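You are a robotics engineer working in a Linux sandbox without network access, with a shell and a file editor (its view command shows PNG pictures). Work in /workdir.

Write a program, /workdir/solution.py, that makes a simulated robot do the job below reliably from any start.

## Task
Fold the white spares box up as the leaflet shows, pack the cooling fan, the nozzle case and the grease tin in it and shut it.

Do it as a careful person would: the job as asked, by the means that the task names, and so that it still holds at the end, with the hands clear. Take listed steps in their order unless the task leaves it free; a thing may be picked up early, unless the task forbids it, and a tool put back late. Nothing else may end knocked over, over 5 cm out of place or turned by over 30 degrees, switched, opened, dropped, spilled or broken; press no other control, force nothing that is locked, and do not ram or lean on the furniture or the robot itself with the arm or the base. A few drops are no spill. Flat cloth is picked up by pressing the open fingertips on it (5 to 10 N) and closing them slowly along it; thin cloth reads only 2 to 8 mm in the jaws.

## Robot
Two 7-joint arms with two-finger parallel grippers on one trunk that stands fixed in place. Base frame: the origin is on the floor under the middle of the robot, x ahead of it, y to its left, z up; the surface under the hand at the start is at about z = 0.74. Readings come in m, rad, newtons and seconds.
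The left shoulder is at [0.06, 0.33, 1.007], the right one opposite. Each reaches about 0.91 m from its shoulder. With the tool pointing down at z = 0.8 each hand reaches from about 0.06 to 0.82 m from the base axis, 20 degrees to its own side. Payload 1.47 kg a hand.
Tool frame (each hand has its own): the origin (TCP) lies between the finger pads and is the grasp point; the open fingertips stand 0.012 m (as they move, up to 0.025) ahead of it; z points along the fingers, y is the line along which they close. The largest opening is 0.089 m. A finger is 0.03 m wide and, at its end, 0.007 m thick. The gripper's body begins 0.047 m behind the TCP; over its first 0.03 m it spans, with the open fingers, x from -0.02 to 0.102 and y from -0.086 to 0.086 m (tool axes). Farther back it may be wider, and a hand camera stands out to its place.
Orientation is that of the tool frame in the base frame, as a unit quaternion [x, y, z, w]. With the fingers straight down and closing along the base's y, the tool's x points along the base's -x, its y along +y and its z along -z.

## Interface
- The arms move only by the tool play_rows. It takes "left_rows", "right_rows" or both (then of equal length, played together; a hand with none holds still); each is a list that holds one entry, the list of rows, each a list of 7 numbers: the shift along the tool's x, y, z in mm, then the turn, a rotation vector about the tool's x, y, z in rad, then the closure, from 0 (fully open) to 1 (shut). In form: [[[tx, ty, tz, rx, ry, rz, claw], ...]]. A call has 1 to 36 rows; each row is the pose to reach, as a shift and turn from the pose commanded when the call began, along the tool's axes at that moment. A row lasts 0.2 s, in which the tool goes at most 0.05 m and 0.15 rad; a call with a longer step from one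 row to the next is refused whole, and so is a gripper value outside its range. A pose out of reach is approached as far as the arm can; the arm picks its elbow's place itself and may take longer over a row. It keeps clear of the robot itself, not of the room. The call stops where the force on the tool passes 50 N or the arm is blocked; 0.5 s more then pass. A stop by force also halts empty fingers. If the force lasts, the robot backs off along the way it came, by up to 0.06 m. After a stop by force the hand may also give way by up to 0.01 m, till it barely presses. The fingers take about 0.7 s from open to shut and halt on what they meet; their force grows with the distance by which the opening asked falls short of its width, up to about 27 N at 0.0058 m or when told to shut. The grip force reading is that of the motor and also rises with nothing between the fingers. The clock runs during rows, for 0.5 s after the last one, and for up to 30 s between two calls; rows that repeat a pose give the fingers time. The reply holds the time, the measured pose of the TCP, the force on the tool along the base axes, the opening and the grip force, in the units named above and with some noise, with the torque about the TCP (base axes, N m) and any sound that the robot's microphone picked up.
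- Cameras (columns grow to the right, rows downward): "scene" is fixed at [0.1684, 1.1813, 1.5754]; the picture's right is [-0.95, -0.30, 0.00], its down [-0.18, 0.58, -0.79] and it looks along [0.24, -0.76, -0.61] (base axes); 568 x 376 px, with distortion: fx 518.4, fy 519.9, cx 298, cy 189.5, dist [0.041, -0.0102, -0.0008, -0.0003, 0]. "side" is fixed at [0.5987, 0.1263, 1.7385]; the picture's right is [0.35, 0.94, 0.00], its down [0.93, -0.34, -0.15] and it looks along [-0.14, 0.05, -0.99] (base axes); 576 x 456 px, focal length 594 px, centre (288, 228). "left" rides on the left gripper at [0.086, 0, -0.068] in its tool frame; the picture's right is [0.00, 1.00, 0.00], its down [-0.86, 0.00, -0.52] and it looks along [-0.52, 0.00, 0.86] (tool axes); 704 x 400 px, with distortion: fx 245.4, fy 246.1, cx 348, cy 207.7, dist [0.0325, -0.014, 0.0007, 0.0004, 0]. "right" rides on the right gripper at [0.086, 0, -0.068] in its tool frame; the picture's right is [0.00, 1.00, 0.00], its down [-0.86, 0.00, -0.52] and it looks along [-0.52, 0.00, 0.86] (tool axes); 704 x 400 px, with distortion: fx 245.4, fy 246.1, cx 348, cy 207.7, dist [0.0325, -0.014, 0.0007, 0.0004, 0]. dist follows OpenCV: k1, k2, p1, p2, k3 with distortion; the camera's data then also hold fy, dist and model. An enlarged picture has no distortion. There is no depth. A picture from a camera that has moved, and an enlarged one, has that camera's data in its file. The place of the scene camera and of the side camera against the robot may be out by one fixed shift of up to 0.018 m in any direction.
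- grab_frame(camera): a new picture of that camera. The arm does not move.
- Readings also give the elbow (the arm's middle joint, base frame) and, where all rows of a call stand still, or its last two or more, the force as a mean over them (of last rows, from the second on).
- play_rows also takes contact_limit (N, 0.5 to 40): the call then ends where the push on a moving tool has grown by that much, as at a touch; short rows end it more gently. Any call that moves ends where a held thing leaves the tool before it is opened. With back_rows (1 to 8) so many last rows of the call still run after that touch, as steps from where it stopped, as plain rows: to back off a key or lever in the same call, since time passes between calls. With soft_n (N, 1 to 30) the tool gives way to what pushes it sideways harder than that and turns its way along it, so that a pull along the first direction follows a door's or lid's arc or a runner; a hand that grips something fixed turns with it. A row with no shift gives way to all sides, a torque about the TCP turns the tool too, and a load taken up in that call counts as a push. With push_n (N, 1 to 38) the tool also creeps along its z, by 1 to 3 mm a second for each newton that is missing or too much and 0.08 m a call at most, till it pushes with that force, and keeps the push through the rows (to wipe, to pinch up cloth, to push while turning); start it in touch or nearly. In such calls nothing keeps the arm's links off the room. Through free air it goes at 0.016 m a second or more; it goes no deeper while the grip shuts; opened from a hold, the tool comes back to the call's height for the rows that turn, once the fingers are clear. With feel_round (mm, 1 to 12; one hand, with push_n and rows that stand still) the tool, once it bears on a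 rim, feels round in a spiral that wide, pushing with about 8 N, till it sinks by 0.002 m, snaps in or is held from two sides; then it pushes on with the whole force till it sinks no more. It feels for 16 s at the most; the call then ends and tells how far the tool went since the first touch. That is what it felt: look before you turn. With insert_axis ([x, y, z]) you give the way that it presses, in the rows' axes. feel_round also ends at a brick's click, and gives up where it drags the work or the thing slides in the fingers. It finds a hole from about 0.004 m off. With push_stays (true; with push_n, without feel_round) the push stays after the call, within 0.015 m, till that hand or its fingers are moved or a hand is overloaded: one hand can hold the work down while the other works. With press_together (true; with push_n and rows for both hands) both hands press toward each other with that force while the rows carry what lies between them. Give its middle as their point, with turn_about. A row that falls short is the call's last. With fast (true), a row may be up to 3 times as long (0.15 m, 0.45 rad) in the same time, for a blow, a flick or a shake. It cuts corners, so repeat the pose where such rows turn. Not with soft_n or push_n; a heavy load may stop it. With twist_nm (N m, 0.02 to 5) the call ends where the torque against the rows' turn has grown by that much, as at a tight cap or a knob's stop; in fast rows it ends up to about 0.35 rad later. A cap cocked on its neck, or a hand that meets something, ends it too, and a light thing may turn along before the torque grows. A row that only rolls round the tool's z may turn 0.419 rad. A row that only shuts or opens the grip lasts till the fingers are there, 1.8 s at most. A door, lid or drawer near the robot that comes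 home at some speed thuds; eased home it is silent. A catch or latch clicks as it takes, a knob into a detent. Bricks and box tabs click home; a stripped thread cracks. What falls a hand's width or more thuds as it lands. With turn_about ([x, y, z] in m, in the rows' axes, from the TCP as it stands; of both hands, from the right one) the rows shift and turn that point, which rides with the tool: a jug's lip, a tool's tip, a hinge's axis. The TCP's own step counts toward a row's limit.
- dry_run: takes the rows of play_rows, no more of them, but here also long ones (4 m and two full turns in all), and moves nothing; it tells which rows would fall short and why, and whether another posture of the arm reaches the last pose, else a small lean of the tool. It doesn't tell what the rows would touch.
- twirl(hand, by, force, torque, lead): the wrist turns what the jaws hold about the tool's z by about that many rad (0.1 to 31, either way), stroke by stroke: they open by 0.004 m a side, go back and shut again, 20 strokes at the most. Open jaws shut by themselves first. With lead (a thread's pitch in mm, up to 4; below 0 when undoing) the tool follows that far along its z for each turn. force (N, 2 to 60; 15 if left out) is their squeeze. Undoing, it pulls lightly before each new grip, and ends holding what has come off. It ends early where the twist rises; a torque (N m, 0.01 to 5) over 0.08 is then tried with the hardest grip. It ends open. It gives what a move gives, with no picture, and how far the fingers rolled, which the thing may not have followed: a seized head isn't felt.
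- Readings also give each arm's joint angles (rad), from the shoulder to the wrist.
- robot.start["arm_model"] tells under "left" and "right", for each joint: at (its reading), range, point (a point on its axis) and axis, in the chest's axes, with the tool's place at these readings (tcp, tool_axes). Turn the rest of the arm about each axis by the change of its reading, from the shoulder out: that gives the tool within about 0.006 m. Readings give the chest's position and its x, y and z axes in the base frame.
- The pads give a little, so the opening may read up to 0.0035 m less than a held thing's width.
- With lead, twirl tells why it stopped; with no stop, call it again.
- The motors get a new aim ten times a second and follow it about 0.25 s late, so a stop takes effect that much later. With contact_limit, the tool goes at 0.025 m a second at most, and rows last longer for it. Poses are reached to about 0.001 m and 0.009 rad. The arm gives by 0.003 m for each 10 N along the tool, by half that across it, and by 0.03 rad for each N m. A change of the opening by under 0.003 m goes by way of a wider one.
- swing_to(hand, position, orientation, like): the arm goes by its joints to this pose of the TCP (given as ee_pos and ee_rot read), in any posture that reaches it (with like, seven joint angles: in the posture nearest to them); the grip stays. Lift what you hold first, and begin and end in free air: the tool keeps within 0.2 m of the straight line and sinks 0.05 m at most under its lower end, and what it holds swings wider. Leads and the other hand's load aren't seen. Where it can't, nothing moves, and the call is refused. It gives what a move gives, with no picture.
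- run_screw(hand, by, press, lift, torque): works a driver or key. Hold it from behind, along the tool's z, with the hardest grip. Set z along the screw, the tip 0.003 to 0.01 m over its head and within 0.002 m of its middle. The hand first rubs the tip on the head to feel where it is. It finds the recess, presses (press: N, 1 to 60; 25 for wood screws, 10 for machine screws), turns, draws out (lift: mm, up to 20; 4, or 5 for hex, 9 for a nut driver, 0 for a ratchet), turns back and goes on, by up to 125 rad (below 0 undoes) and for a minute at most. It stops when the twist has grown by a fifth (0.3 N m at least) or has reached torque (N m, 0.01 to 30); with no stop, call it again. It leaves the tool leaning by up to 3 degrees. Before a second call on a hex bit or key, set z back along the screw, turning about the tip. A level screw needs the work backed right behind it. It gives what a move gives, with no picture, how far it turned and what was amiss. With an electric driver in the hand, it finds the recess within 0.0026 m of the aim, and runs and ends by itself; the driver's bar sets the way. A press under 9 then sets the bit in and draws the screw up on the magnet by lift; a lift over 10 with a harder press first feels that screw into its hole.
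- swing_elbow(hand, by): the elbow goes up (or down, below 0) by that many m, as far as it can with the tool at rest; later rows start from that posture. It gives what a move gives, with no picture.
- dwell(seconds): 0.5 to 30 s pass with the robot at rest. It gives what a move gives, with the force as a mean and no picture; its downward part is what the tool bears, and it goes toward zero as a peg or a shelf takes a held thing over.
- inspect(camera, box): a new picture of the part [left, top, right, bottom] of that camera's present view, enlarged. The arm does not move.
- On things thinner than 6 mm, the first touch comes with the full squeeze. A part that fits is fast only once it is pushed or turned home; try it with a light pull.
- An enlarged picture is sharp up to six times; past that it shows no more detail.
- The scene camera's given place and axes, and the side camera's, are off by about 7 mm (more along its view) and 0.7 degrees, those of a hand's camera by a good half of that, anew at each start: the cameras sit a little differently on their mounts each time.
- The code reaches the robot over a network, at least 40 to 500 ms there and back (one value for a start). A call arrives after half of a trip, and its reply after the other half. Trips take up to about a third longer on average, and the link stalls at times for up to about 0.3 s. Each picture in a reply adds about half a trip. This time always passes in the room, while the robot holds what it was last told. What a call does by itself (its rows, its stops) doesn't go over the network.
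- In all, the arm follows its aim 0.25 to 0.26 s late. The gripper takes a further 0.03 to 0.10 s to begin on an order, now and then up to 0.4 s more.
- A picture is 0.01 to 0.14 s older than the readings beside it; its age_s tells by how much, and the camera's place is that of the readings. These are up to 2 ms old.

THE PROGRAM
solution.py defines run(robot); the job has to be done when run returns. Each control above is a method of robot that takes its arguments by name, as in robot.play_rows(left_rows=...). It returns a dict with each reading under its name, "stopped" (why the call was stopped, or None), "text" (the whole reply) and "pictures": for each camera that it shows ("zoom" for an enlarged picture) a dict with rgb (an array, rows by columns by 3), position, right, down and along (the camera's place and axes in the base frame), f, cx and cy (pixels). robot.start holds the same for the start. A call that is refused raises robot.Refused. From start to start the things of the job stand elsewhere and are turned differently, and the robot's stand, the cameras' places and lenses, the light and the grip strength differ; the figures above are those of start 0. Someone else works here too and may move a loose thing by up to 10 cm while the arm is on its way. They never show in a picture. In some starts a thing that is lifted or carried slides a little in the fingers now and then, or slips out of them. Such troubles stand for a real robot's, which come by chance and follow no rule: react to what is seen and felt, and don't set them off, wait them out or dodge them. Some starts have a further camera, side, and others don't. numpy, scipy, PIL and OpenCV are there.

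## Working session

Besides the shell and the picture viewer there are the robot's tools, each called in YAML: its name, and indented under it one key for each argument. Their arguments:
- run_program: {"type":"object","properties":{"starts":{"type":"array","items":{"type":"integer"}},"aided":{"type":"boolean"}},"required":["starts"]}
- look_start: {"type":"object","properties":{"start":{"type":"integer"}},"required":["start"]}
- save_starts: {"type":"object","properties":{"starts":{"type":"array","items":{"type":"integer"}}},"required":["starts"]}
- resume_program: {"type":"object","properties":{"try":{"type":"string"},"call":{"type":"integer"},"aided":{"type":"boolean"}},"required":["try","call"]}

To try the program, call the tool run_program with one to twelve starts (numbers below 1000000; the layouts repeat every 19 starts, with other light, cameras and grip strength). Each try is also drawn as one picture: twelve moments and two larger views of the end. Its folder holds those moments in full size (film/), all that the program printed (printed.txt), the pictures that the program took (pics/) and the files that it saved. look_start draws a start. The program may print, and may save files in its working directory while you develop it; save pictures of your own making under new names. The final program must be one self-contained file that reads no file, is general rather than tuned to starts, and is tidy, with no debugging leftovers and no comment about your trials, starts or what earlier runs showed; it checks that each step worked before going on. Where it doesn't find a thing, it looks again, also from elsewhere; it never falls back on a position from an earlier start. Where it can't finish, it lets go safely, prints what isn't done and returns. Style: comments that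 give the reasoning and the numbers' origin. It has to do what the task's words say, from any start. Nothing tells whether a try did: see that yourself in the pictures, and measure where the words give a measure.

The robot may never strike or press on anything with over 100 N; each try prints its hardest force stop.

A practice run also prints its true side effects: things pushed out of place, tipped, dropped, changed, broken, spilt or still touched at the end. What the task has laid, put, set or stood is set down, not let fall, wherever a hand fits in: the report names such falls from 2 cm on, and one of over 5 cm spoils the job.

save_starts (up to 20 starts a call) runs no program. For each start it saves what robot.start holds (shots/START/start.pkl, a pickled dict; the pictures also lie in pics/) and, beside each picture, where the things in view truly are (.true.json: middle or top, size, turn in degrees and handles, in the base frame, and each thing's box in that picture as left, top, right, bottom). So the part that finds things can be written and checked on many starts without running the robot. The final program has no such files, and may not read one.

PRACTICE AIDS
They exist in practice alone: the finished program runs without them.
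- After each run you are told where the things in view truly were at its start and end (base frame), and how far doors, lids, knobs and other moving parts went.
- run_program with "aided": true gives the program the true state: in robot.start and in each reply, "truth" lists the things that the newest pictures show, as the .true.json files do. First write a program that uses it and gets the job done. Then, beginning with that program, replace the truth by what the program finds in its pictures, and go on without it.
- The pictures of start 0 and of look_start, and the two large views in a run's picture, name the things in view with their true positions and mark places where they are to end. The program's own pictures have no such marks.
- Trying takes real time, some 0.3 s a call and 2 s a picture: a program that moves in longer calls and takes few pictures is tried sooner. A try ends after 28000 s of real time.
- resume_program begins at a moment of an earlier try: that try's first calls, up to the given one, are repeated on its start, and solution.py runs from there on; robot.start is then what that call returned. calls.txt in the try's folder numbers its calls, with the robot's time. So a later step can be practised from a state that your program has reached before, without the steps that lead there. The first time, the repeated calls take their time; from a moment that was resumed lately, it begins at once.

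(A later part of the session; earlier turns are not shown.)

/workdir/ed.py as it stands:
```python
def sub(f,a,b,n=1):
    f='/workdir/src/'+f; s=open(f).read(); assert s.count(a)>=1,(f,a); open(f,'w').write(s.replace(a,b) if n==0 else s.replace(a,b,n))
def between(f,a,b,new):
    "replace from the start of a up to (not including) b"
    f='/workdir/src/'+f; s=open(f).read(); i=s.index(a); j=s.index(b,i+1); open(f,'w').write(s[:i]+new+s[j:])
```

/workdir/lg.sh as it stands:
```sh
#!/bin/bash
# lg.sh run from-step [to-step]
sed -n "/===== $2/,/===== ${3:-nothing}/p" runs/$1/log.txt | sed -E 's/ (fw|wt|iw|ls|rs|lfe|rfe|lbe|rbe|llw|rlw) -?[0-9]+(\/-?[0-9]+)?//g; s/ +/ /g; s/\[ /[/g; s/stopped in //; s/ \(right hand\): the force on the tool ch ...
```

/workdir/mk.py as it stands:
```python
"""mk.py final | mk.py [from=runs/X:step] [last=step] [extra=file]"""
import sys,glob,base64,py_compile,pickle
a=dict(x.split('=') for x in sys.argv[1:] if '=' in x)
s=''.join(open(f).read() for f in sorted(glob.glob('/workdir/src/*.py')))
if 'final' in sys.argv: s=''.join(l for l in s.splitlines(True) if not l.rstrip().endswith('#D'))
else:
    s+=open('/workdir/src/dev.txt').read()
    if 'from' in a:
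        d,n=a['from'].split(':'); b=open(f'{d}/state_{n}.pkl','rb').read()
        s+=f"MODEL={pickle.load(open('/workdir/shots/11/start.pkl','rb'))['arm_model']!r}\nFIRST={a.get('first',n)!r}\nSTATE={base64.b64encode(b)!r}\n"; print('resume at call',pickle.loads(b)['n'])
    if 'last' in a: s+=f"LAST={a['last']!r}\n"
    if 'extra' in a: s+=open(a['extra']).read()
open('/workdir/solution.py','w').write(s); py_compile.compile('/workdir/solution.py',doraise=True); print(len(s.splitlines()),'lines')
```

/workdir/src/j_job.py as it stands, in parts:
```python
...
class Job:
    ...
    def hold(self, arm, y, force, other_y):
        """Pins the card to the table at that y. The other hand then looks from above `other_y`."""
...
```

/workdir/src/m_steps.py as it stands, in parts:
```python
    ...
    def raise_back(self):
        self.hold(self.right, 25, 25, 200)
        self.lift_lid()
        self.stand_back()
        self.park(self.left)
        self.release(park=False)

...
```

```bash
cd /workdir; cat runs/056_start26/stops.txt | cut -c1-260; echo ------; cat runs/056_start35/stops.txt | cut -c1-260; grep -n -B8 -A6 "passed its limit" runs/056_start26/log.txt | cut -c1-200; echo; grep -n -B8 -A6 "passed its limit" runs/056_start35/log.txt | cut -c1-200
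```

```text
clock: 678.3
left_ee_pos: [0.4654, 0.3805, 0.7798]
left_ee_rot: [0.986, -0.128, -0.014, 0.104]
left_ft_force: [-0.8, -0.1, -0.9]
left_mean force: [-0.09, -1.82, -0.44]
left_moment: [-0.01, 0.06, -0.02]
left_grip_width: 0.003
left_grip_force: 24.6
left_joint angles: [1.998, -0.347, -2.217, 2.389, -0.15, 0.646, -0.368]
left_elbow: [0.1536, 0.4309, 1.2738]
right_ee_pos: [0.3913, 0.1076, 0.7658]
right_ee_rot: [0.954, -0.126, 0.039, -0.269]
right_ft_force: [0.6, 0.1, 2.6]
right_mean force: [-1.07, -0.99, 29.47]
right_moment: [0.08, 0.04, -0.01]
right_grip_width: 0.0002
right_grip_force: 21.5
right_joint angles: [0.421, 0.553, 0.62, 2.189, 1.229, -0.105, -0.108]
right_elbow: [0.2241, -0.2247, 1.2364]
left joints allow a turn about the tool's z of: [3.316, -3.665]
chest position: [-0.0, -0.0, 1.007]
chest axes: [[1.0, 0.0, 0.0], [0.0, 1.0, 0.0], [0.0, 0.0, 1.0]]
stops so far: 1, the hardest at 50 N
stopped in row 3 (right hand): the force on the tool passed its limit at 50 N (the readings are from after the stop); the commanded pose is now the measured one

------
clock: 594.8
left_ee_pos: [0.4007, 0.3224, 0.7676]
left_ee_rot: [0.992, 0.125, 0.001, 0.0]
left_ft_force: [-1.6, -0.6, 1.5]
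left_moment: [0.01, 0.01, 0.01]
left_grip_width: 0.0001
left_grip_force: 22.5
left_joint angles: [-0.063, 0.023, 0.086, 2.717, -0.007, 0.401, 0.279]
left_elbow: [0.1199, 0.3288, 1.2966]
right_ee_pos: [0.4662, 0.0633, 0.7674]
right_ee_rot: [0.992, 0.128, 0.001, 0.002]
right_ft_force: [0.4, 0.8, 0.7]
right_moment: [0.01, 0.0, 0.0]
right_grip_width: 0.0
right_grip_force: 22.1
right_joint angles: [0.747, 0.588, 0.026, 1.838, -0.03, 0.717, 0.534]
right_elbow: [0.2103, -0.1892, 1.2217]
left joints allow a turn about the tool's z of: [3.316, -2.793]
right joints allow a turn about the tool's z of: [3.142, -4.189]
chest position: [-0.0, -0.0001, 1.0067]
chest axes: [[1.0, 0.0, 0.0001], [0.0, 1.0, 0.0], [-0.0001, 0.0, 1.0]]
stops so far: 1, the hardest at 50 N
stopped in row 30 (left hand): the force on the tool passed its limit at 50 N (the readings are from after the stop); the commanded pose is now the measured one

91-221 t640 up [-27.9  31.1] [-6.7 -0.6  2.2] lf=47
92-222 t644 held [-2.3  0.4  2.2] lf=130
93-226 t652 look left 230 0 260/309 [391.6 100.8 -14.9] err [ 0.6 -0.2  0.1] fw 90 wt 90/90 iw 90/90 lf 65/67 ls 90/90 llw 98/98 lfe 90 lbe 99/98 rs 90/89 rlw 99/99 rfe 90 rbe 97/99
94-===== raise_back call 227 t 655.4 [ 1.9  0.6 -2.1  2.3  0.6  1.3  0.8] [0.9 0.7 0.1 1.8 0.5 0.2 0.8]
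95-230 t659 look right None 0 166/341 [387.8  96.3 -15. ] err [-0.2  0.3 -0. ] fw 90/89 wt 90/90 iw 90/90 lf 65/66 ls 90/90 llw 99 lfe 90/90 lbe 100/98 rs 90/89 rlw 101 rfe 90/90 rbe 101/99
96-230 t659 look right None 120 175/342 [388.   96.4 -15.1] err [-0.   0.4 -0.1] fw 90/89 wt 90/90 iw 90/90 lf 65/66 ls 90/90 llw 98 lfe 90/90 lbe 101/98 rs 90/89 rlw 102 rfe 90/90 rbe 101/99
97-236 t671 look left 200 0 288/322 [389.4  97.6 -14.9] err [0.4 0.6 0.1] fw 90/89 wt 90/90 iw 90/90 lf 66 ls 90/90 llw 98 lfe 90/90 lbe 99/98 rs 90/89 rlw 100 rfe 90/90 rbe 100/99
98-236 t671 hold [-1.  -1.8  0.1] [-0.5  0.6 23.5] 
99:   STOP stopped in row 3 (right hand): the force on the tool passed its limit at 50 N (the readings are from after the stop); the commanded pose is now the me
100-246 t690 look right None 0 220/381 [390.   99.4 -15. ] err [1.  0.4 0. ] fw 90/89 wt 90/90 iw 90/90 lf 66 ls 90/90 llw 98 lfe 90/90 lbe 101/98 rs 90/89 rlw 102 rfe 90/90 rbe 101/99
101-246 t690 look right None 120 218/367 [390.   99.4 -15. ] err [1.  0.4 0. ] fw 90/89 wt 90/90 iw 90/90 lf 66 ls 90/90 llw 98 lfe 90/90 lbe 101/98 rs 90/89 rlw 102 rfe 90/90 rbe 101/99
102-253 t705 look left 200 0 287/325 [391.5 100.9 -14.8] err [0.5 0.9 0.2] fw 90/89 wt 90/90 iw 90/90 lf 66 ls 90/89 llw 98 lfe 90/90 lbe 99/98 rs 90/89 rlw 100 rfe 90/90 rbe 100/99
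103-253 t705 hold [0.6 0.  0. ] [ 0.5  1.2 23.8] 
104-255 t708 look left 200 0 283/327 [391.5 100.5 -14.8] err [0.5 0.5 0.2] fw 90/89 wt 90/90 iw 90/90 lf 65 ls 90/89 llw 98 lfe 90/90 lbe 98/98 rs 90/89 rlw 100 rfe 90/90 rbe 99/99
105-258 t716 pinch 2.9 [-1.5 -2.4  2.7] lf=78

73-   TEXT heard: click, click
74-192 t546 seat 2 [ -0.9 -76.5  50.6] iw=88 ls=90 wt=91
75-196 t554 look right -110 0 188/230 [424.5 143.1   8.1] err [-1.5 -1.9  0.1] fw 90/89 wt 90/91 iw 90/88 ls 90/90 lfe 90/90 lbe 98/98 rs 90/91 rfe 90/90 rbe 99/97
76-===== fold_lid call 198 t 559.0 [-0.2 -0.6 -0.2  2.2 -0.1  1.5 -0.4] [ 1.9  0.5 -1.3  1.8  0.5  1.3  1.8]
77-200 t560 look right -150 0 197/213 [419.7 143.2   8. ] err [-1.3 -1.8  0. ] fw 90/89 wt 90/91 iw 90/88 ls 90/90 lfe 90/90 lbe 98/98 rs 90/91 rfe 90/90 rbe 98/97
78-   spares gt [249.4 -42.5  90. ] err [-0.6 -0.5] | unseen ['nc', 'cf']
79-200 t560 ease -0.16 goal [506.  42.  24.] 
80-206 t580 look right None 0 195/243 [419.9 145.4   8.1] err [-1.1  0.4  0.1] fw 90/89 wt 90/91 iw 90/88 ls 90/90 lfe 90/90 lbe 98 rs 90/91 rfe 90/90 rbe 99
81:   STOP stopped in row 30 (left hand): the force on the tool passed its limit at 50 N (the readings are from after the stop); the commanded pose is now the me
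82-211 t595 drag to [-1.6 -0.6  1.5] [0.4 0.8 0.7] 
83-216 t605 look right -150 0 196/216 [446.3 111.5  12.3] err [-0.7 -2.5  0.3] fw 90/89 wt 90/91 iw 90/88 ls 90 lfe 90/90 lbe 98/98 rs 90 rfe 90 rbe 99/97
84-   spares cf [ 291.7 -162.7   86.6] err [-6.3 -1.7] gt [248.8 -43.5 180. ] err [-1.2 -1.5] | unseen ['nc']
85-216 t605 ease 0.0 goal [506.  42.  24.] 
86-222 t624 look right None 0 187/249 [446.7 114.7  12.4] err [-0.3  0.7  0.4] fw 90/89 wt 90/91 iw 90/88 ls 90/90 lfe 90/90 lbe 98 rs 90/91 rfe 90/90 rbe 99
87-227 t641 drag to [0.3 2.2 9.2] [-3.6  4.3 10.1] 
```

```bash
cd /workdir && for s in 22 33 36; do echo "#### $s"; ./lg.sh 056_start$s pack shut; done
```

```text
#### 22
===== pack call 244 t 744.0 [2.1 0.7 -2.8 2.2 0.2 1.5 -0.7] [1. 0.7 -0.5 1.9 1.2 0.8 -0.4]
247 t750 look right -120 0 158/209 [526.8 26.5 6.8] err [0.8 -1.5 -0.2] bw 40/42 lf 62
 spares nc [406.7 -176.4 15.3] err [-0.3 -0.4] gt [727.2 -106.1 180. ] err [-0.8 -1.1] | unseen ['cf']
 spares nc [407.7 -178.3 15.3] err [0.7 -2.3] | unseen ['cf', 'gt']
254 t768 gripped nozzle case 46.3 [-1.4 -0.4 2.4] bw=42
 STOP row 17 (right hand): the held thing left the tool; the commanded pose is now the measured one
 TEXT row 17 (right hand): the held thing left the tool; the commanded pose is now the measured one
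256 t775 over nozzle case 0.0 [-0.3 -0.3 0.6] 
261 t787 look right -120 0 179/206 [526.5 26.3 6.8] err [0.5 -1.7 -0.2] bw 37/42 lf 62/62
 spares nc [429. -125.5 100. ] err [0. -0.5] gt [726.9 -106.3 180. ] err [-1.1 -1.3] | unseen ['cf']
 spares nc [430.5 -126.3 99.5] err [1.5 -1.3] | unseen ['cf', 'gt']
 STOP row 7 touch
272 t817 look right -120 0 183/205 [526.6 26.3 6.8] err [0.6 -1.7 -0.2] bw 35/42 lf 62/62
 spares nc [481.8 -163. 99.5] err [-0.2 -1. ] gt [727.3 -106. 45. ] err [-0.7 -1. ] | unseen ['cf']
 spares nc [483.4 -163.1 99.5] err [1.4 -1.1] | unseen ['cf', 'gt']
279 t836 gripped nozzle case 46.1 [0.5 0.8 0. ] 
 STOP row 10 (right hand): the held thing left the tool; the commanded pose is now the measured one
 TEXT row 10 (right hand): the held thing left the tool; the commanded pose is now the measured one
281 t841 over nozzle case 0.0 [0.3 -0.1 0.2] 
286 t853 look right -120 0 178/205 [526.7 26.3 6.8] err [0.7 -1.7 -0.2] bw 35/42 lf 62/62
 spares nc [490.1 -113. 82.9] err [0.1 0. ] gt [727.1 -106.3 180. ] err [-0.9 -1.3] | unseen ['cf']
 spares nc [491.2 -114.2 81.9] err [1.2 -1.2] | unseen ['cf', 'gt']
293 t871 gripped nozzle case 46.0 [0.7 -0.5 -0.2] 
294 t874 over nozzle case 46.0 [0.8 0.4 -0.8] 
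 STOP row 10 touch
296 t878 set down 8.77 46.0 [-0.3 -0.2 0.3] 
301 t891 look right -120 0 184/206 [526.5 26.4 6.8] err [0.5 -1.6 -0.2] bw 35/42 lf 62/62
 spares nc [486.3 23.4 96.7] err [-0.7 2.4] gt [727.3 -105.9 45. ] err [-0.7 -0.9] | unseen ['cf']
 spares gt [729.5 -105.9 180. ] err [1.5 -0.9] | unseen ['nc', 'cf']
308 t908 gripped grease tin 44.9 [0.4 0. -0.3] 
309 t914 over grease tin 44.9 [0.7 0.2 -1.1] l=0
 STOP row 9 touch
311 t918 set down 13.67 44.9 [-0.1 -0.4 0.7] 
316 t931 look right -120 0 185/208 [526.7 26.3 6.8] err [0.7 -1.7 -0.2] bw 35/42 lf 62/62
 spares nc [486.6 23.1 96.8] err [-0.4 2.1] gt [566. 64.4 73.7] err [5. 0.4] | unseen ['cf']
 spares cf [573.2 -218.2 98.1] err [-1.8 -2.2] | unseen ['nc', 'gt']
323 t946 gripped cooling fan 50.2 [0.1 0.8 0.4] 
324 t952 over cooling fan 50.2 [-0.2 0. 0.1] 
 STOP row 10 touch
326 t957 set down 7.43 50.2 [-0.8 -0.6 0.5] 
331 t970 look right -120 0 183/206 [526.5 26.2 6.8] err [0.5 -1.8 -0.2] bw 34/42 lf 62/62
 spares nc [486.4 23.2 96.8] err [-0.6 2.2] cf [567.4 8.1 96.3] err [0.4 3.1] gt [565.9 64.5 73.7] err [4.9 0.5] | unseen []
===== shut call 331 t 970.0 [2.1 0.7 -2.8 2.2 0.2 1.5 -0.7] [1.5 0.5 -1.3 1.7 0.5 1.4 1.6]
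#### 33
===== pack call 260 t 759.6 [2.1 0.7 -2.8 2.2 0.2 1.6 -0.7] [1.4 0.6 -0.5 2. 1.4 0.5 -0.1]
263 t766 look right -120 0 158/208 [425.9 123.2 -5.9] err [0.9 -2.8 0.1] bw 44 lf 70/68
 spares cf [276.1 -69. 48.8] err [0.1 1. ] | unseen ['nc', 'gt']
 spares cf [275.3 -71.1 49.4] err [-0.7 -1.1] gt [357.8 -154.5 90. ] err [-0.2 0.5] | unseen ['nc']
270 t784 gripped cooling fan 50.0 [0.5 1. 0.5] bw=42
271 t788 over cooling fan 50.0 [-0.7 -0.2 -0.5] 
 STOP row 8 touch
273 t792 set down 17.29 50.0 [0.6 -0.2 0.7] 
278 t804 look right -120 0 156/207 [425.2 123.8 -5.8] err [0.2 -2.2 0.2] bw 42 lf 70/68
 spares cf [464.3 95.1 173.7] err [1.3 3.1] | unseen ['nc', 'gt']
 spares gt [357.8 -155.2 180. ] err [-0.2 -0.2] | unseen ['nc', 'cf']
285 t822 gripped grease tin 44.6 [-0.6 -0.3 -0.3] l=2
286 t827 over grease tin 44.9 [0.5 -0.3 -0.6] 
 STOP row 8 touch
288 t831 set down 14.07 44.9 [-0.4 0.2 0.3] 
293 t844 look right -120 0 155/205 [425. 123.7 -5.8] err [-0. -2.3 0.2] bw 42 lf 70/68
 spares cf [464.2 96.8 83.7] err [1.2 4.8] | unseen ['nc', 'gt']
 spares nc [499.6 -157.5 60.3] err [-1.4 -1.5] | unseen ['cf', 'gt']
 STOP row 7 touch
304 t870 look right -120 0 155/204 [425.3 124.1 -5.8] err [0.3 -1.9 0.2] bw 41 lf 70/68
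 spares cf [465.1 97.2 82.6] err [2.1 5.2] | unseen ['nc', 'gt']
 spares nc [552.4 -146.1 57.3] err [-1.6 -1.1] | unseen ['cf', 'gt']
311 t890 look right -120 0 155/204 [425.2 123.9 -5.7] err [0.2 -2.1 0.3] bw 41 lf 70/68
 spares cf [464.6 97.4 83.7] err [1.6 5.4] | unseen ['nc', 'gt']
 spares nc [552.1 -146.1 58. ] err [-1.9 -1.1] | unseen ['cf', 'gt']
318 t906 gripped nozzle case 46.0 [-0.1 0.3 -0.2] 
 STOP row 9 (right hand): the held thing left the tool; the commanded pose is now the measured one
 TEXT row 9 (right hand): the held thing left the tool; the commanded pose is now the measured one
320 t912 over nozzle case 0.1 [0.1 -0.9 -0.3] 
325 t924 look right -120 0 163/203 [425.3 123.7 -5.8] err [0.3 -2.3 0.2] bw 40 lf 70/68
 spares cf [464.8 97. 82.9] err [1.8 5. ] | unseen ['nc', 'gt']
 spares nc [547.4 -139.2 60.9] err [-1.6 -1.2] | unseen ['cf', 'gt']
332 t940 gripped nozzle case 46.1 [-0.2 0. -0.2] 
333 t944 over nozzle case 46.1 [0.6 -0.3 -0.8] 
 STOP row 10 touch
335 t948 set down 7.99 46.1 [-0.2 0.4 0.2] 
340 t961 look right -120 0 161/205 [425.7 123.6 -5.8] err [0.7 -2.4 0.2] bw 40 lf 70/68
 spares nc [385.4 134.2 84.3] err [0.4 3.2] cf [464.9 97. 83.7] err [1.9 5. ] | unseen ['gt']
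===== shut call 340 t 961.4 [2.1 0.7 -2.8 2.2 0.2 1.6 -0.7] [2.1 0.5 -1.6 1.9 0.5 1.3 2. ]
#### 36
===== pack call 274 t 848.4 [2.1 0.7 -2.8 2.2 0.2 1.6 -0.8] [0.7 0.4 0.1 2.1 1. 0.4 -0.1]
277 t856 look right -120 0 171/212 [430. 76. -0.2] err [1. -2. -0.2] bw 39/42 lf 68/67
 spares nc [546.4 -158.3 56.3] err [2.4 3.7] gt [309.4 -128.3 180. ] err [0.4 0.7] | unseen ['cf']
 spares cf [434.7 -254.3 180. ] err [1.7 -1.3] gt [310.2 -129.8 90. ] err [1.2 -0.8] | unseen ['nc']
284 t877 gripped grease tin 44.6 [-0.5 0.8 0. ] bw=42
285 t881 over grease tin 44.6 [-0.2 0.4 0.2] l=0
 STOP row 10 touch
287 t886 set down 8.82 44.6 [-0.4 -0.1 0.6] 
292 t899 look right -120 0 181/208 [429.6 76.1 -0.3] err [0.6 -1.9 -0.3] bw 36/42 lf 68/67
 spares nc [544.3 -160.8 57.1] err [0.3 1.2] gt [474.6 107.1 68.2] err [3.6 0.1] | unseen ['cf']
 spares | unseen ['nc', 'cf', 'gt']
 spares nc [543.3 -162.1 56.3] err [-0.7 -0.1] cf [429.5 -253.8 90. ] err [-3.5 -0.8] | unseen ['gt']
301 t926 gripped nozzle case 46.0 [-0.1 -0.1 -0.1] 
302 t930 over nozzle case 46.0 [-0.1 -0.2 -1.6] 
 STOP row 10 touch
304 t934 set down 7.77 46.0 [-0.2 -1. 0.1] 
309 t948 look right -120 0 187/209 [429.4 76.3 -0.2] err [0.4 -1.7 -0.2] bw 34/42 lf 68/67
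 spares nc [389. 79.8 90. ] err [-0. 2.8] | unseen ['cf', 'gt']
 spares cf [429.7 -254.8 93.4] err [-3.3 -1.8] | unseen ['nc', 'gt']
 STOP row 6 touch
320 t976 look right -120 0 184/207 [429.4 76.4 -0.3] err [0.4 -1.6 -0.3] bw 35/42 lf 68/67
 spares nc [389.4 79.9 90. ] err [0.4 2.9] gt [474.6 107.5 68.2] err [3.6 0.5] | unseen ['cf']
 spares cf [419.1 -196.7 94.8] err [-2.9 0.3] | unseen ['nc', 'gt']
327 t996 look right -120 0 183/208 [429.4 76. -0.3] err [0.4 -2. -0.3] bw 34/42 lf 68/67
 spares nc [389.6 80.2 90. ] err [0.6 3.2] gt [474.6 107.4 67.4] err [3.6 0.4] | unseen ['cf']
 spares cf [419.2 -198.5 93. ] err [-2.8 -1.5] | unseen ['nc', 'gt']
334 t1013 gripped cooling fan 49.8 [0. 0.4 0.8] 
335 t1018 over cooling fan 49.8 [0. 0.1 -0.9] 
 STOP row 10 touch
337 t1023 set down 8.55 49.8 [0.4 0.1 0.4] 
342 t1037 look right -120 0 180/208 [429.8 76.1 -0.3] err [0.8 -1.9 -0.3] bw 34/42 lf 68/67
 spares nc [390. 79.6 90. ] err [1. 2.6] cf [471. 57.2 87.3] err [1. 5.2] gt [474.7 108.1 70. ] err [3.7 1.1] | unseen []
===== shut call 342 t 1036.6 [2.1 0.7 -2.8 2.2 0.2 1.6 -0.8] [2.2 0.5 -1.7 2. 0.6 1.3 1.8]
```

```bash
cd /workdir && grep -h -E "pinch|lifted|upright" runs/056_start*/log.txt | cut -c1-120; sed -n '/^236 /,/^260 /p' runs/056_start26/joints.txt | cut -c1-230; sed -n '/^20[5-9] /p;/^21[0-3] /p' runs/056_start35/joints.txt | cut -c1-230
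```

```text
272 t828 pinch 2.9 [-0.5 -2.7  1.6] lf=78
273 t833 lifted 2.9 [ 1.3 -1.4 -3. ] bw=44 l=14 lf=58
282 t860 upright [0.6 0.9 0.2] bw=90 lf=68
226 t669 pinch 2.9 [-2.2  0.8  0.5] lf=78
227 t674 lifted 3.2 [-2.7  0.1 -0.9] bw=48 l=10 lf=59
237 t703 upright [0.4 1.3 0.6] bw=91 l=15 lf=62
258 t716 pinch 2.9 [-1.5 -2.4  2.7] lf=78
259 t722 lifted 2.9 [-4.1 -0.2 -0.1] bw=46 l=13 lf=58
268 t747 upright [ 0.1  0.9 -0.5] bw=91 lf=63
242 t692 pinch 3.2 [ 1.6 -2.4  0.8] lf=78
243 t697 lifted 3.2 [ 1.8 -1.  -3.4] bw=47 l=10 lf=58
252 t723 upright [-0.5  0.9  0. ] bw=91 l=14 lf=67
244 t668 pinch 3.2 [ 1.1 -4.4  0.2] lf=77
245 t673 lifted 3.2 [-0.3  2.4  0.1] bw=46 l=12 lf=59
254 t697 upright [ 0.5  0.4 -0.4] bw=91 l=14 lf=65
243 t687 pinch 3.2 [-1.   0.2  0.3] lf=78
244 t692 lifted 3.2 [-1.1  0.9 -1.5] bw=44 l=15 lf=58
253 t719 upright [0.1 0.8 0.7] bw=91 lf=68
299 t823 pinch 2.9 [-1.9  1.6 -0.8] lf=78
300 t829 lifted 3.1 [ 3.2  1.3 -1.1] bw=44 l=15 lf=58
309 t855 upright [-0.6  1.4 -0.5] bw=91 lf=66
257 t774 pinch 2.8 [ 0.6 -0.   2.8] lf=78
258 t779 lifted 3.1 [-3.   0.7 -1.4] bw=46 l=11 lf=59
267 t806 upright [ 0.3  2.4 -0.5] bw=91 l=15 lf=67
205 t579.5 play_ L [387 368 858] [ -8 -17   1 154   1  43   1] [  25  325 1303] R [426  99 857] [ 49  24   1 103   0  52  41] [ 174 -203 1253] F (1, 1, 1) (1, 0, 0)
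207 t582.2 play_ L [390 367 774] [ -8  -1   1 157   0  24   1] [ 105  334 1300] R [426  99 856] [ 49  24   1 104   0  52  41] [ 171 -206 1253] F (0, 0, 0) (0, 1, 0)
208 t584.3 play_ L [390 368 767] [ -8   0   1 157   0  22   1] [ 113  334 1300] R [425  99 856] [ 49  24   1 104   0  52  41] [ 171 -202 1252] F (-4, -1, 11) (0, 0, 0)
209 t586.1 play_ L [390 368 767] [ -8   0   1 157   0  22   1] [ 113  334 1300] R [427 100 775] [ 49  33   1 105  -1  42  42] [ 193 -180 1225] F (-3, -1, 11) (1, 0, 0)
210 t588.2 play_ L [390 368 767] [ -8   0   1 157   0  22   1] [ 114  336 1302] R [427 101 767] [ 49  34   1 105  -1  41  42] [ 197 -171 1222] F (-3, 0, 11) (-3, -4, 10)
211 t594.8 play_ L [401 322 768] [ -4   1   5 156   0  23  16] [ 120  329 1297] R [466  63 767] [ 43  34   1 105  -2  41  31] [ 210 -189 1222] F (-2, -1, 2) (0, 1, 1)
212 t596.8 play_ L [400 322 849] [ -3 -14   5 153   2  41  15] [  42  324 1305] R [466  64 767] [ 43  34   2 105  -2  41  31] [ 210 -189 1222] F (-1, 1, 1) (0, 0, 1)
213 t598.7 play_ L [400 322 849] [ -3 -14   5 153   2  41  15] [  42  324 1305] R [465  63 850] [ 42  25   2 103  -1  51  30] [ 184 -214 1248] F (0, 0, -1) (0, 0, -1)
```

```bash
cd /workdir && grep -H "stops so far" runs/*/stops.txt | cut -c1-120; ls runs/056_start35; head -c 1500 runs/056_start35/calls.txt; grep -E "^ *211" runs/056_start35/calls.txt | cut -c1-600
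```

```text
runs/056_start26/stops.txt:stops so far: 1, the hardest at 50 N
runs/056_start35/stops.txt:stops so far: 1, the hardest at 50 N
calls.txt
film
film.png
joints.txt
log.txt
looks.pkl
pics
printed.txt
solution.py
state_end.pkl
state_fold_ears.pkl
state_fold_lid.pkl
state_fold_sides.pkl
state_lock_front.pkl
state_pack.pkl
state_raise_back.pkl
state_shut.pkl
state_survey.pkl
stops.txt
1 0.8 s play_rows
2 1.7 s play_rows
3 4.1 s play_rows
4 5.2 s swing_to
5 5.4 s grab_frame
6 11.4 s play_rows
7 11.5 s grab_frame
8 14.9 s play_rows
9 15.0 s grab_frame
10 19.1 s play_rows
11 21.7 s swing_to
12 21.8 s grab_frame
13 27.9 s play_rows
14 28.0 s grab_frame
15 31.4 s play_rows
16 31.5 s grab_frame
17 35.5 s play_rows
18 45.7 s play_rows
19 48.4 s swing_to
20 48.5 s grab_frame
21 56.2 s play_rows
22 57.3 s swing_to
23 58.3 s play_rows
24 62.0 s play_rows
25 63.9 s swing_to
26 65.1 s play_rows
27 65.2 s grab_frame
28 67.6 s play_rows
29 69.6 s play_rows
30 71.5 s play_rows
31 73.5 s play_rows
32 81.4 s play_rows
33 83.2 s play_rows
34 85.1 s play_rows
35 89.0 s play_rows
36 91.3 s swing_to
37 91.4 s grab_frame
38 101.2 s play_rows
39 102.3 s play_rows
40 105.9 s play_rows
41 107.9 s swing_to
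42 109.0 s play_rows
43 109.1 s grab_frame
44 111.5 s play_rows
45 113.5 s play_rows
46 115.3 s play_rows
47 117.4 s play_rows
48 121.0 s play_rows
49 123.7 s play_rows
50 125.5 s play_rows
51 129.4 s play_rows
52 131.8 s swing_to
53 131.9 s grab_frame
54 142.4 s play_rows
55 146.1 s play_rows
56 148.2 s swing_to
57 149.2 s play_rows
58 149.3 s grab_frame
59 152.5 s play_rows
60 154.1 s play_rows
61 156.0 s play_rows
62 157.6 s play_rows
63 161.7 s play_rows
64 166.1 s swing_to
65 166.4 s grab_frame
66 168.3 s play_rows
67 170.4 s play_rows
68 172.0 s play_rows
69 173.7 s play_rows
70 175.9 s play_rows
71 177.6 s play_rows
72 179.0 s play_rows
73 181.3 s play_rows
74 183.1 s play211 594.8 s play_rows
```

View /workdir/runs/056_start35/film.png

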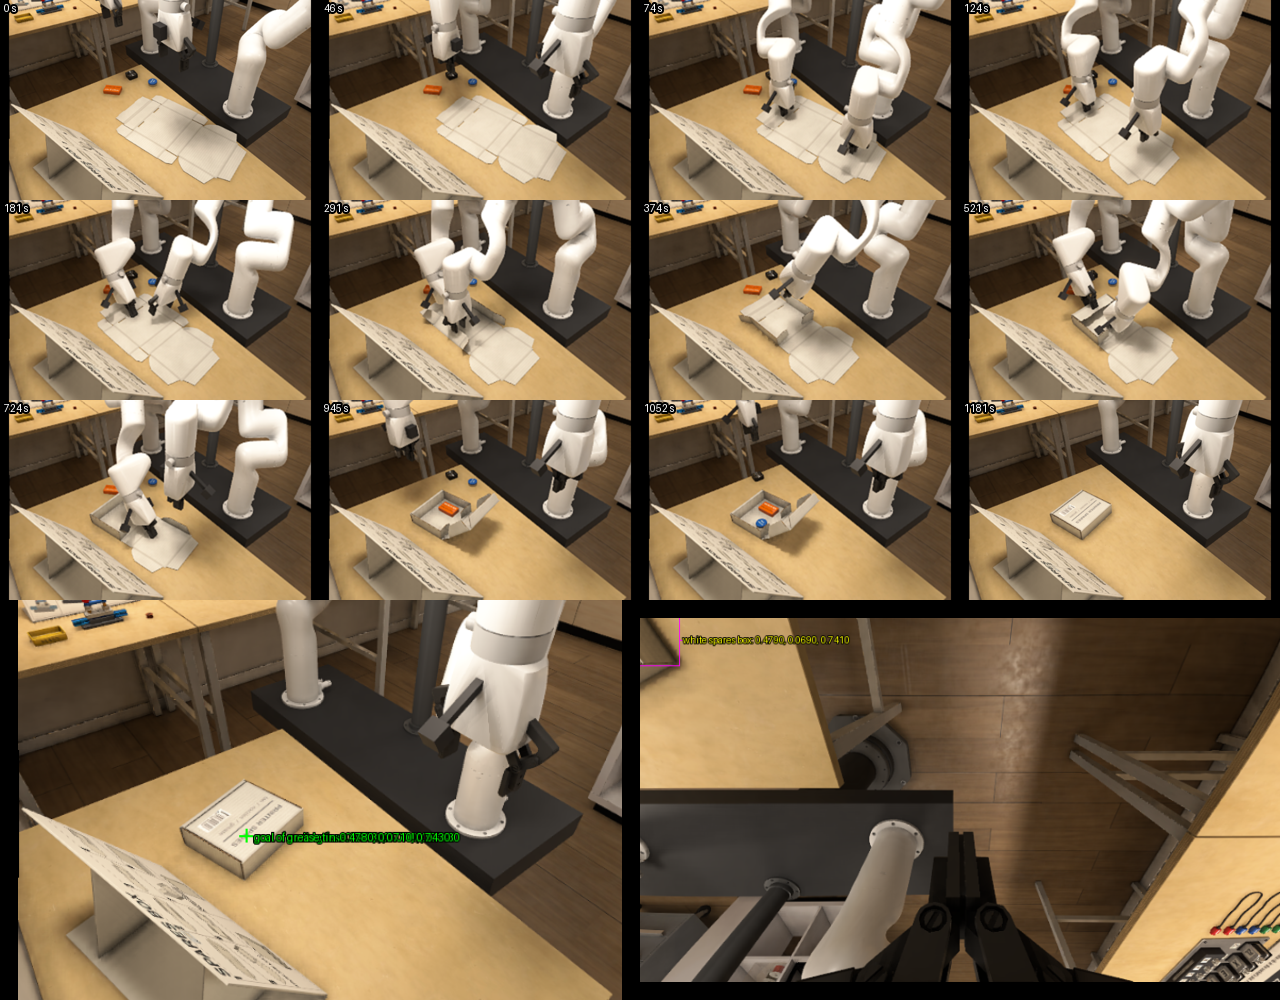

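```bash
cd /workdir && python - <<'E'
from ed import *
sub('k_pack.py',"self.hold(self.right, 25, 25, 200)","self.hold(self.right, 25, 16, 200)  # the long lever takes under 5 N")
E
python mk.py
```

```text
1678 linesTraceback (most recent call last):
  File "<stdin>", line 2, in <module>
  File "/workdir/ed.py", line 2, in sub
    f='/workdir/src/'+f; s=open(f).read(); assert s.count(a)>=1,(f,a); open(f,'w').write(s.replace(a,b) if n==0 else s.replace(a,b,n))
                                                  ^^^^^^^^^^^^^
AssertionError: ('/workdir/src/k_pack.py', 'self.hold(self.right, 25, 25, 200)')
```

run_program:
  starts: [19,20,21,23,24,25,27,28,31,32,34,37]

```text
start 19: the program ran to its end; ended at 1445 s after 534 calls; force stops 0; side effects: none; picture: runs/057_start19/film.png
truly, at the start (base frame, m): white spares box middle [0.535, 0.269, 0.741], turned 14.0 degrees; cooling fan middle [0.458, 0.011, 0.75], turned 165.0 degrees; white spares box inside top [0.534, 0.271, 0.743], turned 14.0 degrees; nozzle case middle [0.419, -0.096, 0.75], turned 26.0 degrees; grease tin middle [0.587, -0.072, 0.75], turned -88.0 degrees; white spares box left side middle [0.422, 0.242, 0.741], turned to 0.0 degrees (shut 90.0, open 0.0); white spares box left back ear middle [0.397, 0.345, 0.741], turned to 0.0 degrees (shut 90.0, open 0.0); white spares box left front ear middle [0.447, 0.137, 0.741], turned to -0.0 degrees (shut 90.0, open 0.0); white spares box back wall middle [0.51, 0.372, 0.741], turned to -0.0 degrees (shut 90.0, open 0.0); white spares box front wall middle [0.56, 0.166, 0.741], turned to -0.0 degrees (shut 90.0, open 0.0); white spares box inner wall middle [0.573, 0.112, 0.741], turned to 0.0 degrees (shut 90.0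, open 0.0); white spares box left lid wing middle [0.382, 0.449, 0.741], turned to 0.0 degrees (shut 90.0, open 0.0); white spares box wall top middle [0.566, 0.139, 0.741], turned to -0.0 degrees (shut 90.0, open 0.0); white spares box lid middle [0.486, 0.47, 0.741], turned to 0.0 degrees (shut 90.0, open 0.0); white spares box right side middle [0.648, 0.296, 0.741], turned to 0.0 degrees (shut 90.0, open 0.0); white spares box right back ear middle [0.623, 0.399, 0.741], turned to 0.0 degrees (shut 90.0, open 0.0)
truly, at the end (base frame, m): white spares box middle [0.423, 0.174, 0.741], turned -13.0 degrees; cooling fan middle [0.457, 0.138, 0.753], turned 167.0 degrees; white spares box inside top [0.423, 0.176, 0.743], turned -13.0 degrees; nozzle case middle [0.384, 0.184, 0.753], turned 77.0 degrees; grease tin middle [0.468, 0.197, 0.753], turned -41.0 degrees; white spares box left back ear middle [0.378, 0.264, 0.765], turned to 91.3 degrees (shut 90.0, open 0.0); white spares box back wall middle [0.441, 0.255, 0.766], turned to 87.5 degrees (shut 90.0, open 0.0); white spares box left lid wing middle [0.341, 0.197, 0.772], turned to 96.7 degrees (shut 90.0, open 0.0); white spares box left side middle [0.334, 0.195, 0.766], turned to 91.0 degrees (shut 90.0, open 0.0); white spares box lid middle [0.424, 0.181, 0.791], turned to 92.1 degrees (shut 90.0, open 0.0); white spares box right back ear middle [0.503, 0.236, 0.766], turned to 90.1 degrees (shut 90.0, open 0.0)
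truly, parts that move: white spares box left side turns from 90 (shut) to 0 (open) degrees: 0 at the start, 0 to 151.6 on the way, 91 at the end; white spares box left back ear turns from 90 (shut) to 0 (open) degrees: 0 at the start, -48.5 to 163.5 on the way, 91.3 at the end; white spares box left front ear turns from 90 (shut) to 0 (open) degrees: -0 at the start, -48.5 to 166.1 on the way, 89.6 at the end; white spares box back wall turns from 90 (shut) to 0 (open) degrees: -0 at the start, -2.2 to 90.8 on the way, 87.5 at the end; white spares box front wall turns from 90 (shut) to 0 (open) degrees: -0 at the start, -0 to 91 on the way, 89.4 at the end; white spares box inner wall turns from 90 (shut) to 0 (open) degrees: 0 at the start, 0 to 109.3 on the way, 90.5 at the end; white spares box left lid wing turns from 90 (shut) to 0 (open) degrees: 0 at the start, 0 to 161.9 on the way, 96.7 at the end; white spares box wall top turns from 90 (shut) to 0 (open) degrees: -0 at the start, -0 to 97.4 on the way, 88.6 at the end
The box is folded, packed and shut.

start 20: the program ran to its end; ended at 1118 s after 366 calls; force stops 0; side effects: none; picture: runs/057_start20/film.png
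truly, at the start (base frame, m): white spares box middle [0.416, 0.174, 0.741], turned -18.0 degrees; cooling fan middle [0.593, -0.062, 0.75], turned -159.0 degrees; white spares box inside top [0.416, 0.175, 0.743], turned -18.0 degrees; nozzle case middle [0.4, -0.119, 0.75], turned 39.0 degrees; grease tin middle [0.296, -0.165, 0.75], turned -157.0 degrees; white spares box back wall middle [0.449, 0.275, 0.741], turned to -0.0 degrees (shut 90.0, open 0.0); white spares box left side middle [0.305, 0.21, 0.741], turned to 0.0 degrees (shut 90.0, open 0.0); white spares box left back ear middle [0.339, 0.311, 0.741], turned to 0.0 degrees (shut 90.0, open 0.0); white spares box right front ear middle [0.492, 0.035, 0.741], turned to -0.0 degrees (shut 90.0, open 0.0); white spares box right side middle [0.526, 0.137, 0.741], turned to 0.0 degrees (shut 90.0, open 0.0); white spares box front wall middle [0.382, 0.073, 0.741], turned to -0.0 degrees (shut 90.0, open 0.0); white spares box right back ear middle [0.559, 0.238, 0.741], turned to 0.0 degrees (shut 90.0, open 0.0); white spares box inner wall middle [0.365, 0.02, 0.741], turned to 0.0 degrees (shut 90.0, open 0.0); white spares box lid middle [0.481, 0.371, 0.741], turned to 0.0 degrees (shut 90.0, open 0.0); white spares box left front ear middle [0.272, 0.108, 0.741], turned to -0.0 degrees (shut 90.0, open 0.0); white spares box wall top middle [0.374, 0.046, 0.741], turned to -0.0 degrees (shut 90.0, open 0.0)
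truly, at the end (base frame, m): white spares box middle [0.427, 0.11, 0.741], turned -7.0 degrees; cooling fan middle [0.462, 0.078, 0.753], turned -97.0 degrees; white spares box inside top [0.427, 0.112, 0.743], turned -7.0 degrees; nozzle case middle [0.387, 0.113, 0.753], turned 83.0 degrees; grease tin middle [0.472, 0.136, 0.753], turned -76.0 degrees; white spares box left back ear middle [0.374, 0.195, 0.766], turned to 91.6 degrees (shut 90.0, open 0.0); white spares box back wall middle [0.438, 0.192, 0.766], turned to 87.6 degrees (shut 90.0, open 0.0)
truly, parts that move: white spares box back wall turns from 90 (shut) to 0 (open) degrees: -0 at the start, -1 to 90.9 on the way, 87.6 at the end; white spares box left side turns from 90 (shut) to 0 (open) degrees: 0 at the start, 0 to 150.8 on the way, 90.5 at the end; white spares box left back ear turns from 90 (shut) to 0 (open) degrees: 0 at the start, -45.3 to 168.7 on the way, 91.6 at the end; white spares box right front ear turns from 90 (shut) to 0 (open) degrees: -0 at the start, -20.6 to 168.4 on the way, 89.6 at the end; white spares box right side turns from 90 (shut) to 0 (open) degrees: 0 at the start, 0 to 143.4 on the way, 89.3 at the end; white spares box front wall turns from 90 (shut) to 0 (open) degrees: -0 at the start, -0 to 91.1 on the way, 89.4 at the end; white spares box right back ear turns from 90 (shut) to 0 (open) degrees: 0 at the start, -20.6 to 164.7 on the way, 90.7 at the end; white spares box inner wall turns from 90 (shut) to 0 (open) degrees: 0 at the start, 0 to 109.1 on the way, 90.3 at the end
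Trying again, as the grease tin slipped out of the fingers.
The box is folded, packed and shut.

start 21: the program ran to its end; ended at 1191 s after 409 calls; force stops 0; side effects: none; picture: runs/057_start21/film.png
truly, at the start (base frame, m): white spares box middle [0.405, 0.211, 0.741], turned 21.0 degrees; cooling fan middle [0.244, -0.019, 0.75], turned -126.0 degrees; white spares box inside top [0.404, 0.213, 0.743], turned 21.0 degrees; nozzle case middle [0.512, -0.135, 0.75], turned 144.0 degrees; grease tin middle [0.332, -0.07, 0.75], turned -63.0 degrees; white spares box back wall middle [0.367, 0.311, 0.741], turned to -0.0 degrees (shut 90.0, open 0.0); white spares box left front ear middle [0.334, 0.07, 0.741], turned to -0.0 degrees (shut 90.0, open 0.0); white spares box inner wall middle [0.461, 0.06, 0.741], turned to 0.0 degrees (shut 90.0, open 0.0); white spares box right back ear middle [0.476, 0.351, 0.741], turned to 0.0 degrees (shut 90.0, open 0.0); white spares box wall top middle [0.452, 0.086, 0.741], turned to -0.0 degrees (shut 90.0, open 0.0); white spares box lid middle [0.332, 0.405, 0.741], turned to 0.0 degrees (shut 90.0, open 0.0); white spares box left back ear middle [0.259, 0.27, 0.741], turned to 0.0 degrees (shut 90.0, open 0.0); white spares box front wall middle [0.442, 0.112, 0.741], turned to -0.0 degrees (shut 90.0, open 0.0); white spares box right side middle [0.513, 0.252, 0.741], turned to 0.0 degrees (shut 90.0, open 0.0); white spares box right lid wing middle [0.43, 0.446, 0.741], turned to 0.0 degrees (shut 90.0, open 0.0); white spares box left side middle [0.296, 0.171, 0.741], turned to 0.0 degrees (shut 90.0, open 0.0)
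truly, at the end (base frame, m): white spares box middle [0.398, 0.173, 0.741], turned -12.0 degrees; cooling fan middle [0.431, 0.136, 0.753], turned -102.0 degrees; white spares box inside top [0.398, 0.175, 0.743], turned -12.0 degrees; nozzle case middle [0.359, 0.182, 0.753], turned -102.0 degrees; grease tin middle [0.443, 0.195, 0.753], turned -30.0 degrees; white spares box left back ear middle [0.351, 0.261, 0.766], turned to 93.2 degrees (shut 90.0, open 0.0); white spares box back wall middle [0.415, 0.254, 0.766], turned to 87.7 degrees (shut 90.0, open 0.0); white spares box left lid wing middle [0.315, 0.194, 0.773], turned to 95.5 degrees (shut 90.0, open 0.0); white spares box lid middle [0.399, 0.18, 0.792], turned to 91.4 degrees (shut 90.0, open 0.0); white spares box left side middle [0.308, 0.192, 0.766], turned to 90.5 degrees (shut 90.0, open 0.0); white spares box right back ear middle [0.476, 0.235, 0.766], turned to 92.6 degrees (shut 90.0, open 0.0)
truly, parts that move: white spares box back wall turns from 90 (shut) to 0 (open) degrees: -0 at the start, -0.1 to 90.8 on the way, 87.7 at the end; white spares box left front ear turns from 90 (shut) to 0 (open) degrees: -0 at the start, -42 to 166.2 on the way, 89.6 at the end; white spares box inner wall turns from 90 (shut) to 0 (open) degrees: 0 at the start, 0 to 108.7 on the way, 89 at the end; white spares box right back ear turns from 90 (shut) to 0 (open) degrees: 0 at the start, -27.9 to 164.2 on the way, 92.6 at the end; white spares box wall top turns from 90 (shut) to 0 (open) degrees: -0 at the start, -0 to 98.6 on the way, 90.1 at the end; white spares box lid turns from 90 (shut) to 0 (open) degrees: 0 at the start, -0.3 to 91.4 on the way, 91.4 at the end; white spares box left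 back ear turns from 90 (shut) to 0 (open) degrees: 0 at the start, -42 to 165.3 on the way, 93.2 at the end; white spares box front wall turns from 90 (shut) to 0 (open) degrees: -0 at the start, -0 to 91 on the way, 89.4 at the end
Trying again, as the cooling fan is not between the fingers.
The box is folded, packed and shut.

start 23: the program ran to its end; ended at 1061 s after 369 calls; force stops 0; side effects: none; picture: runs/057_start23/film.png
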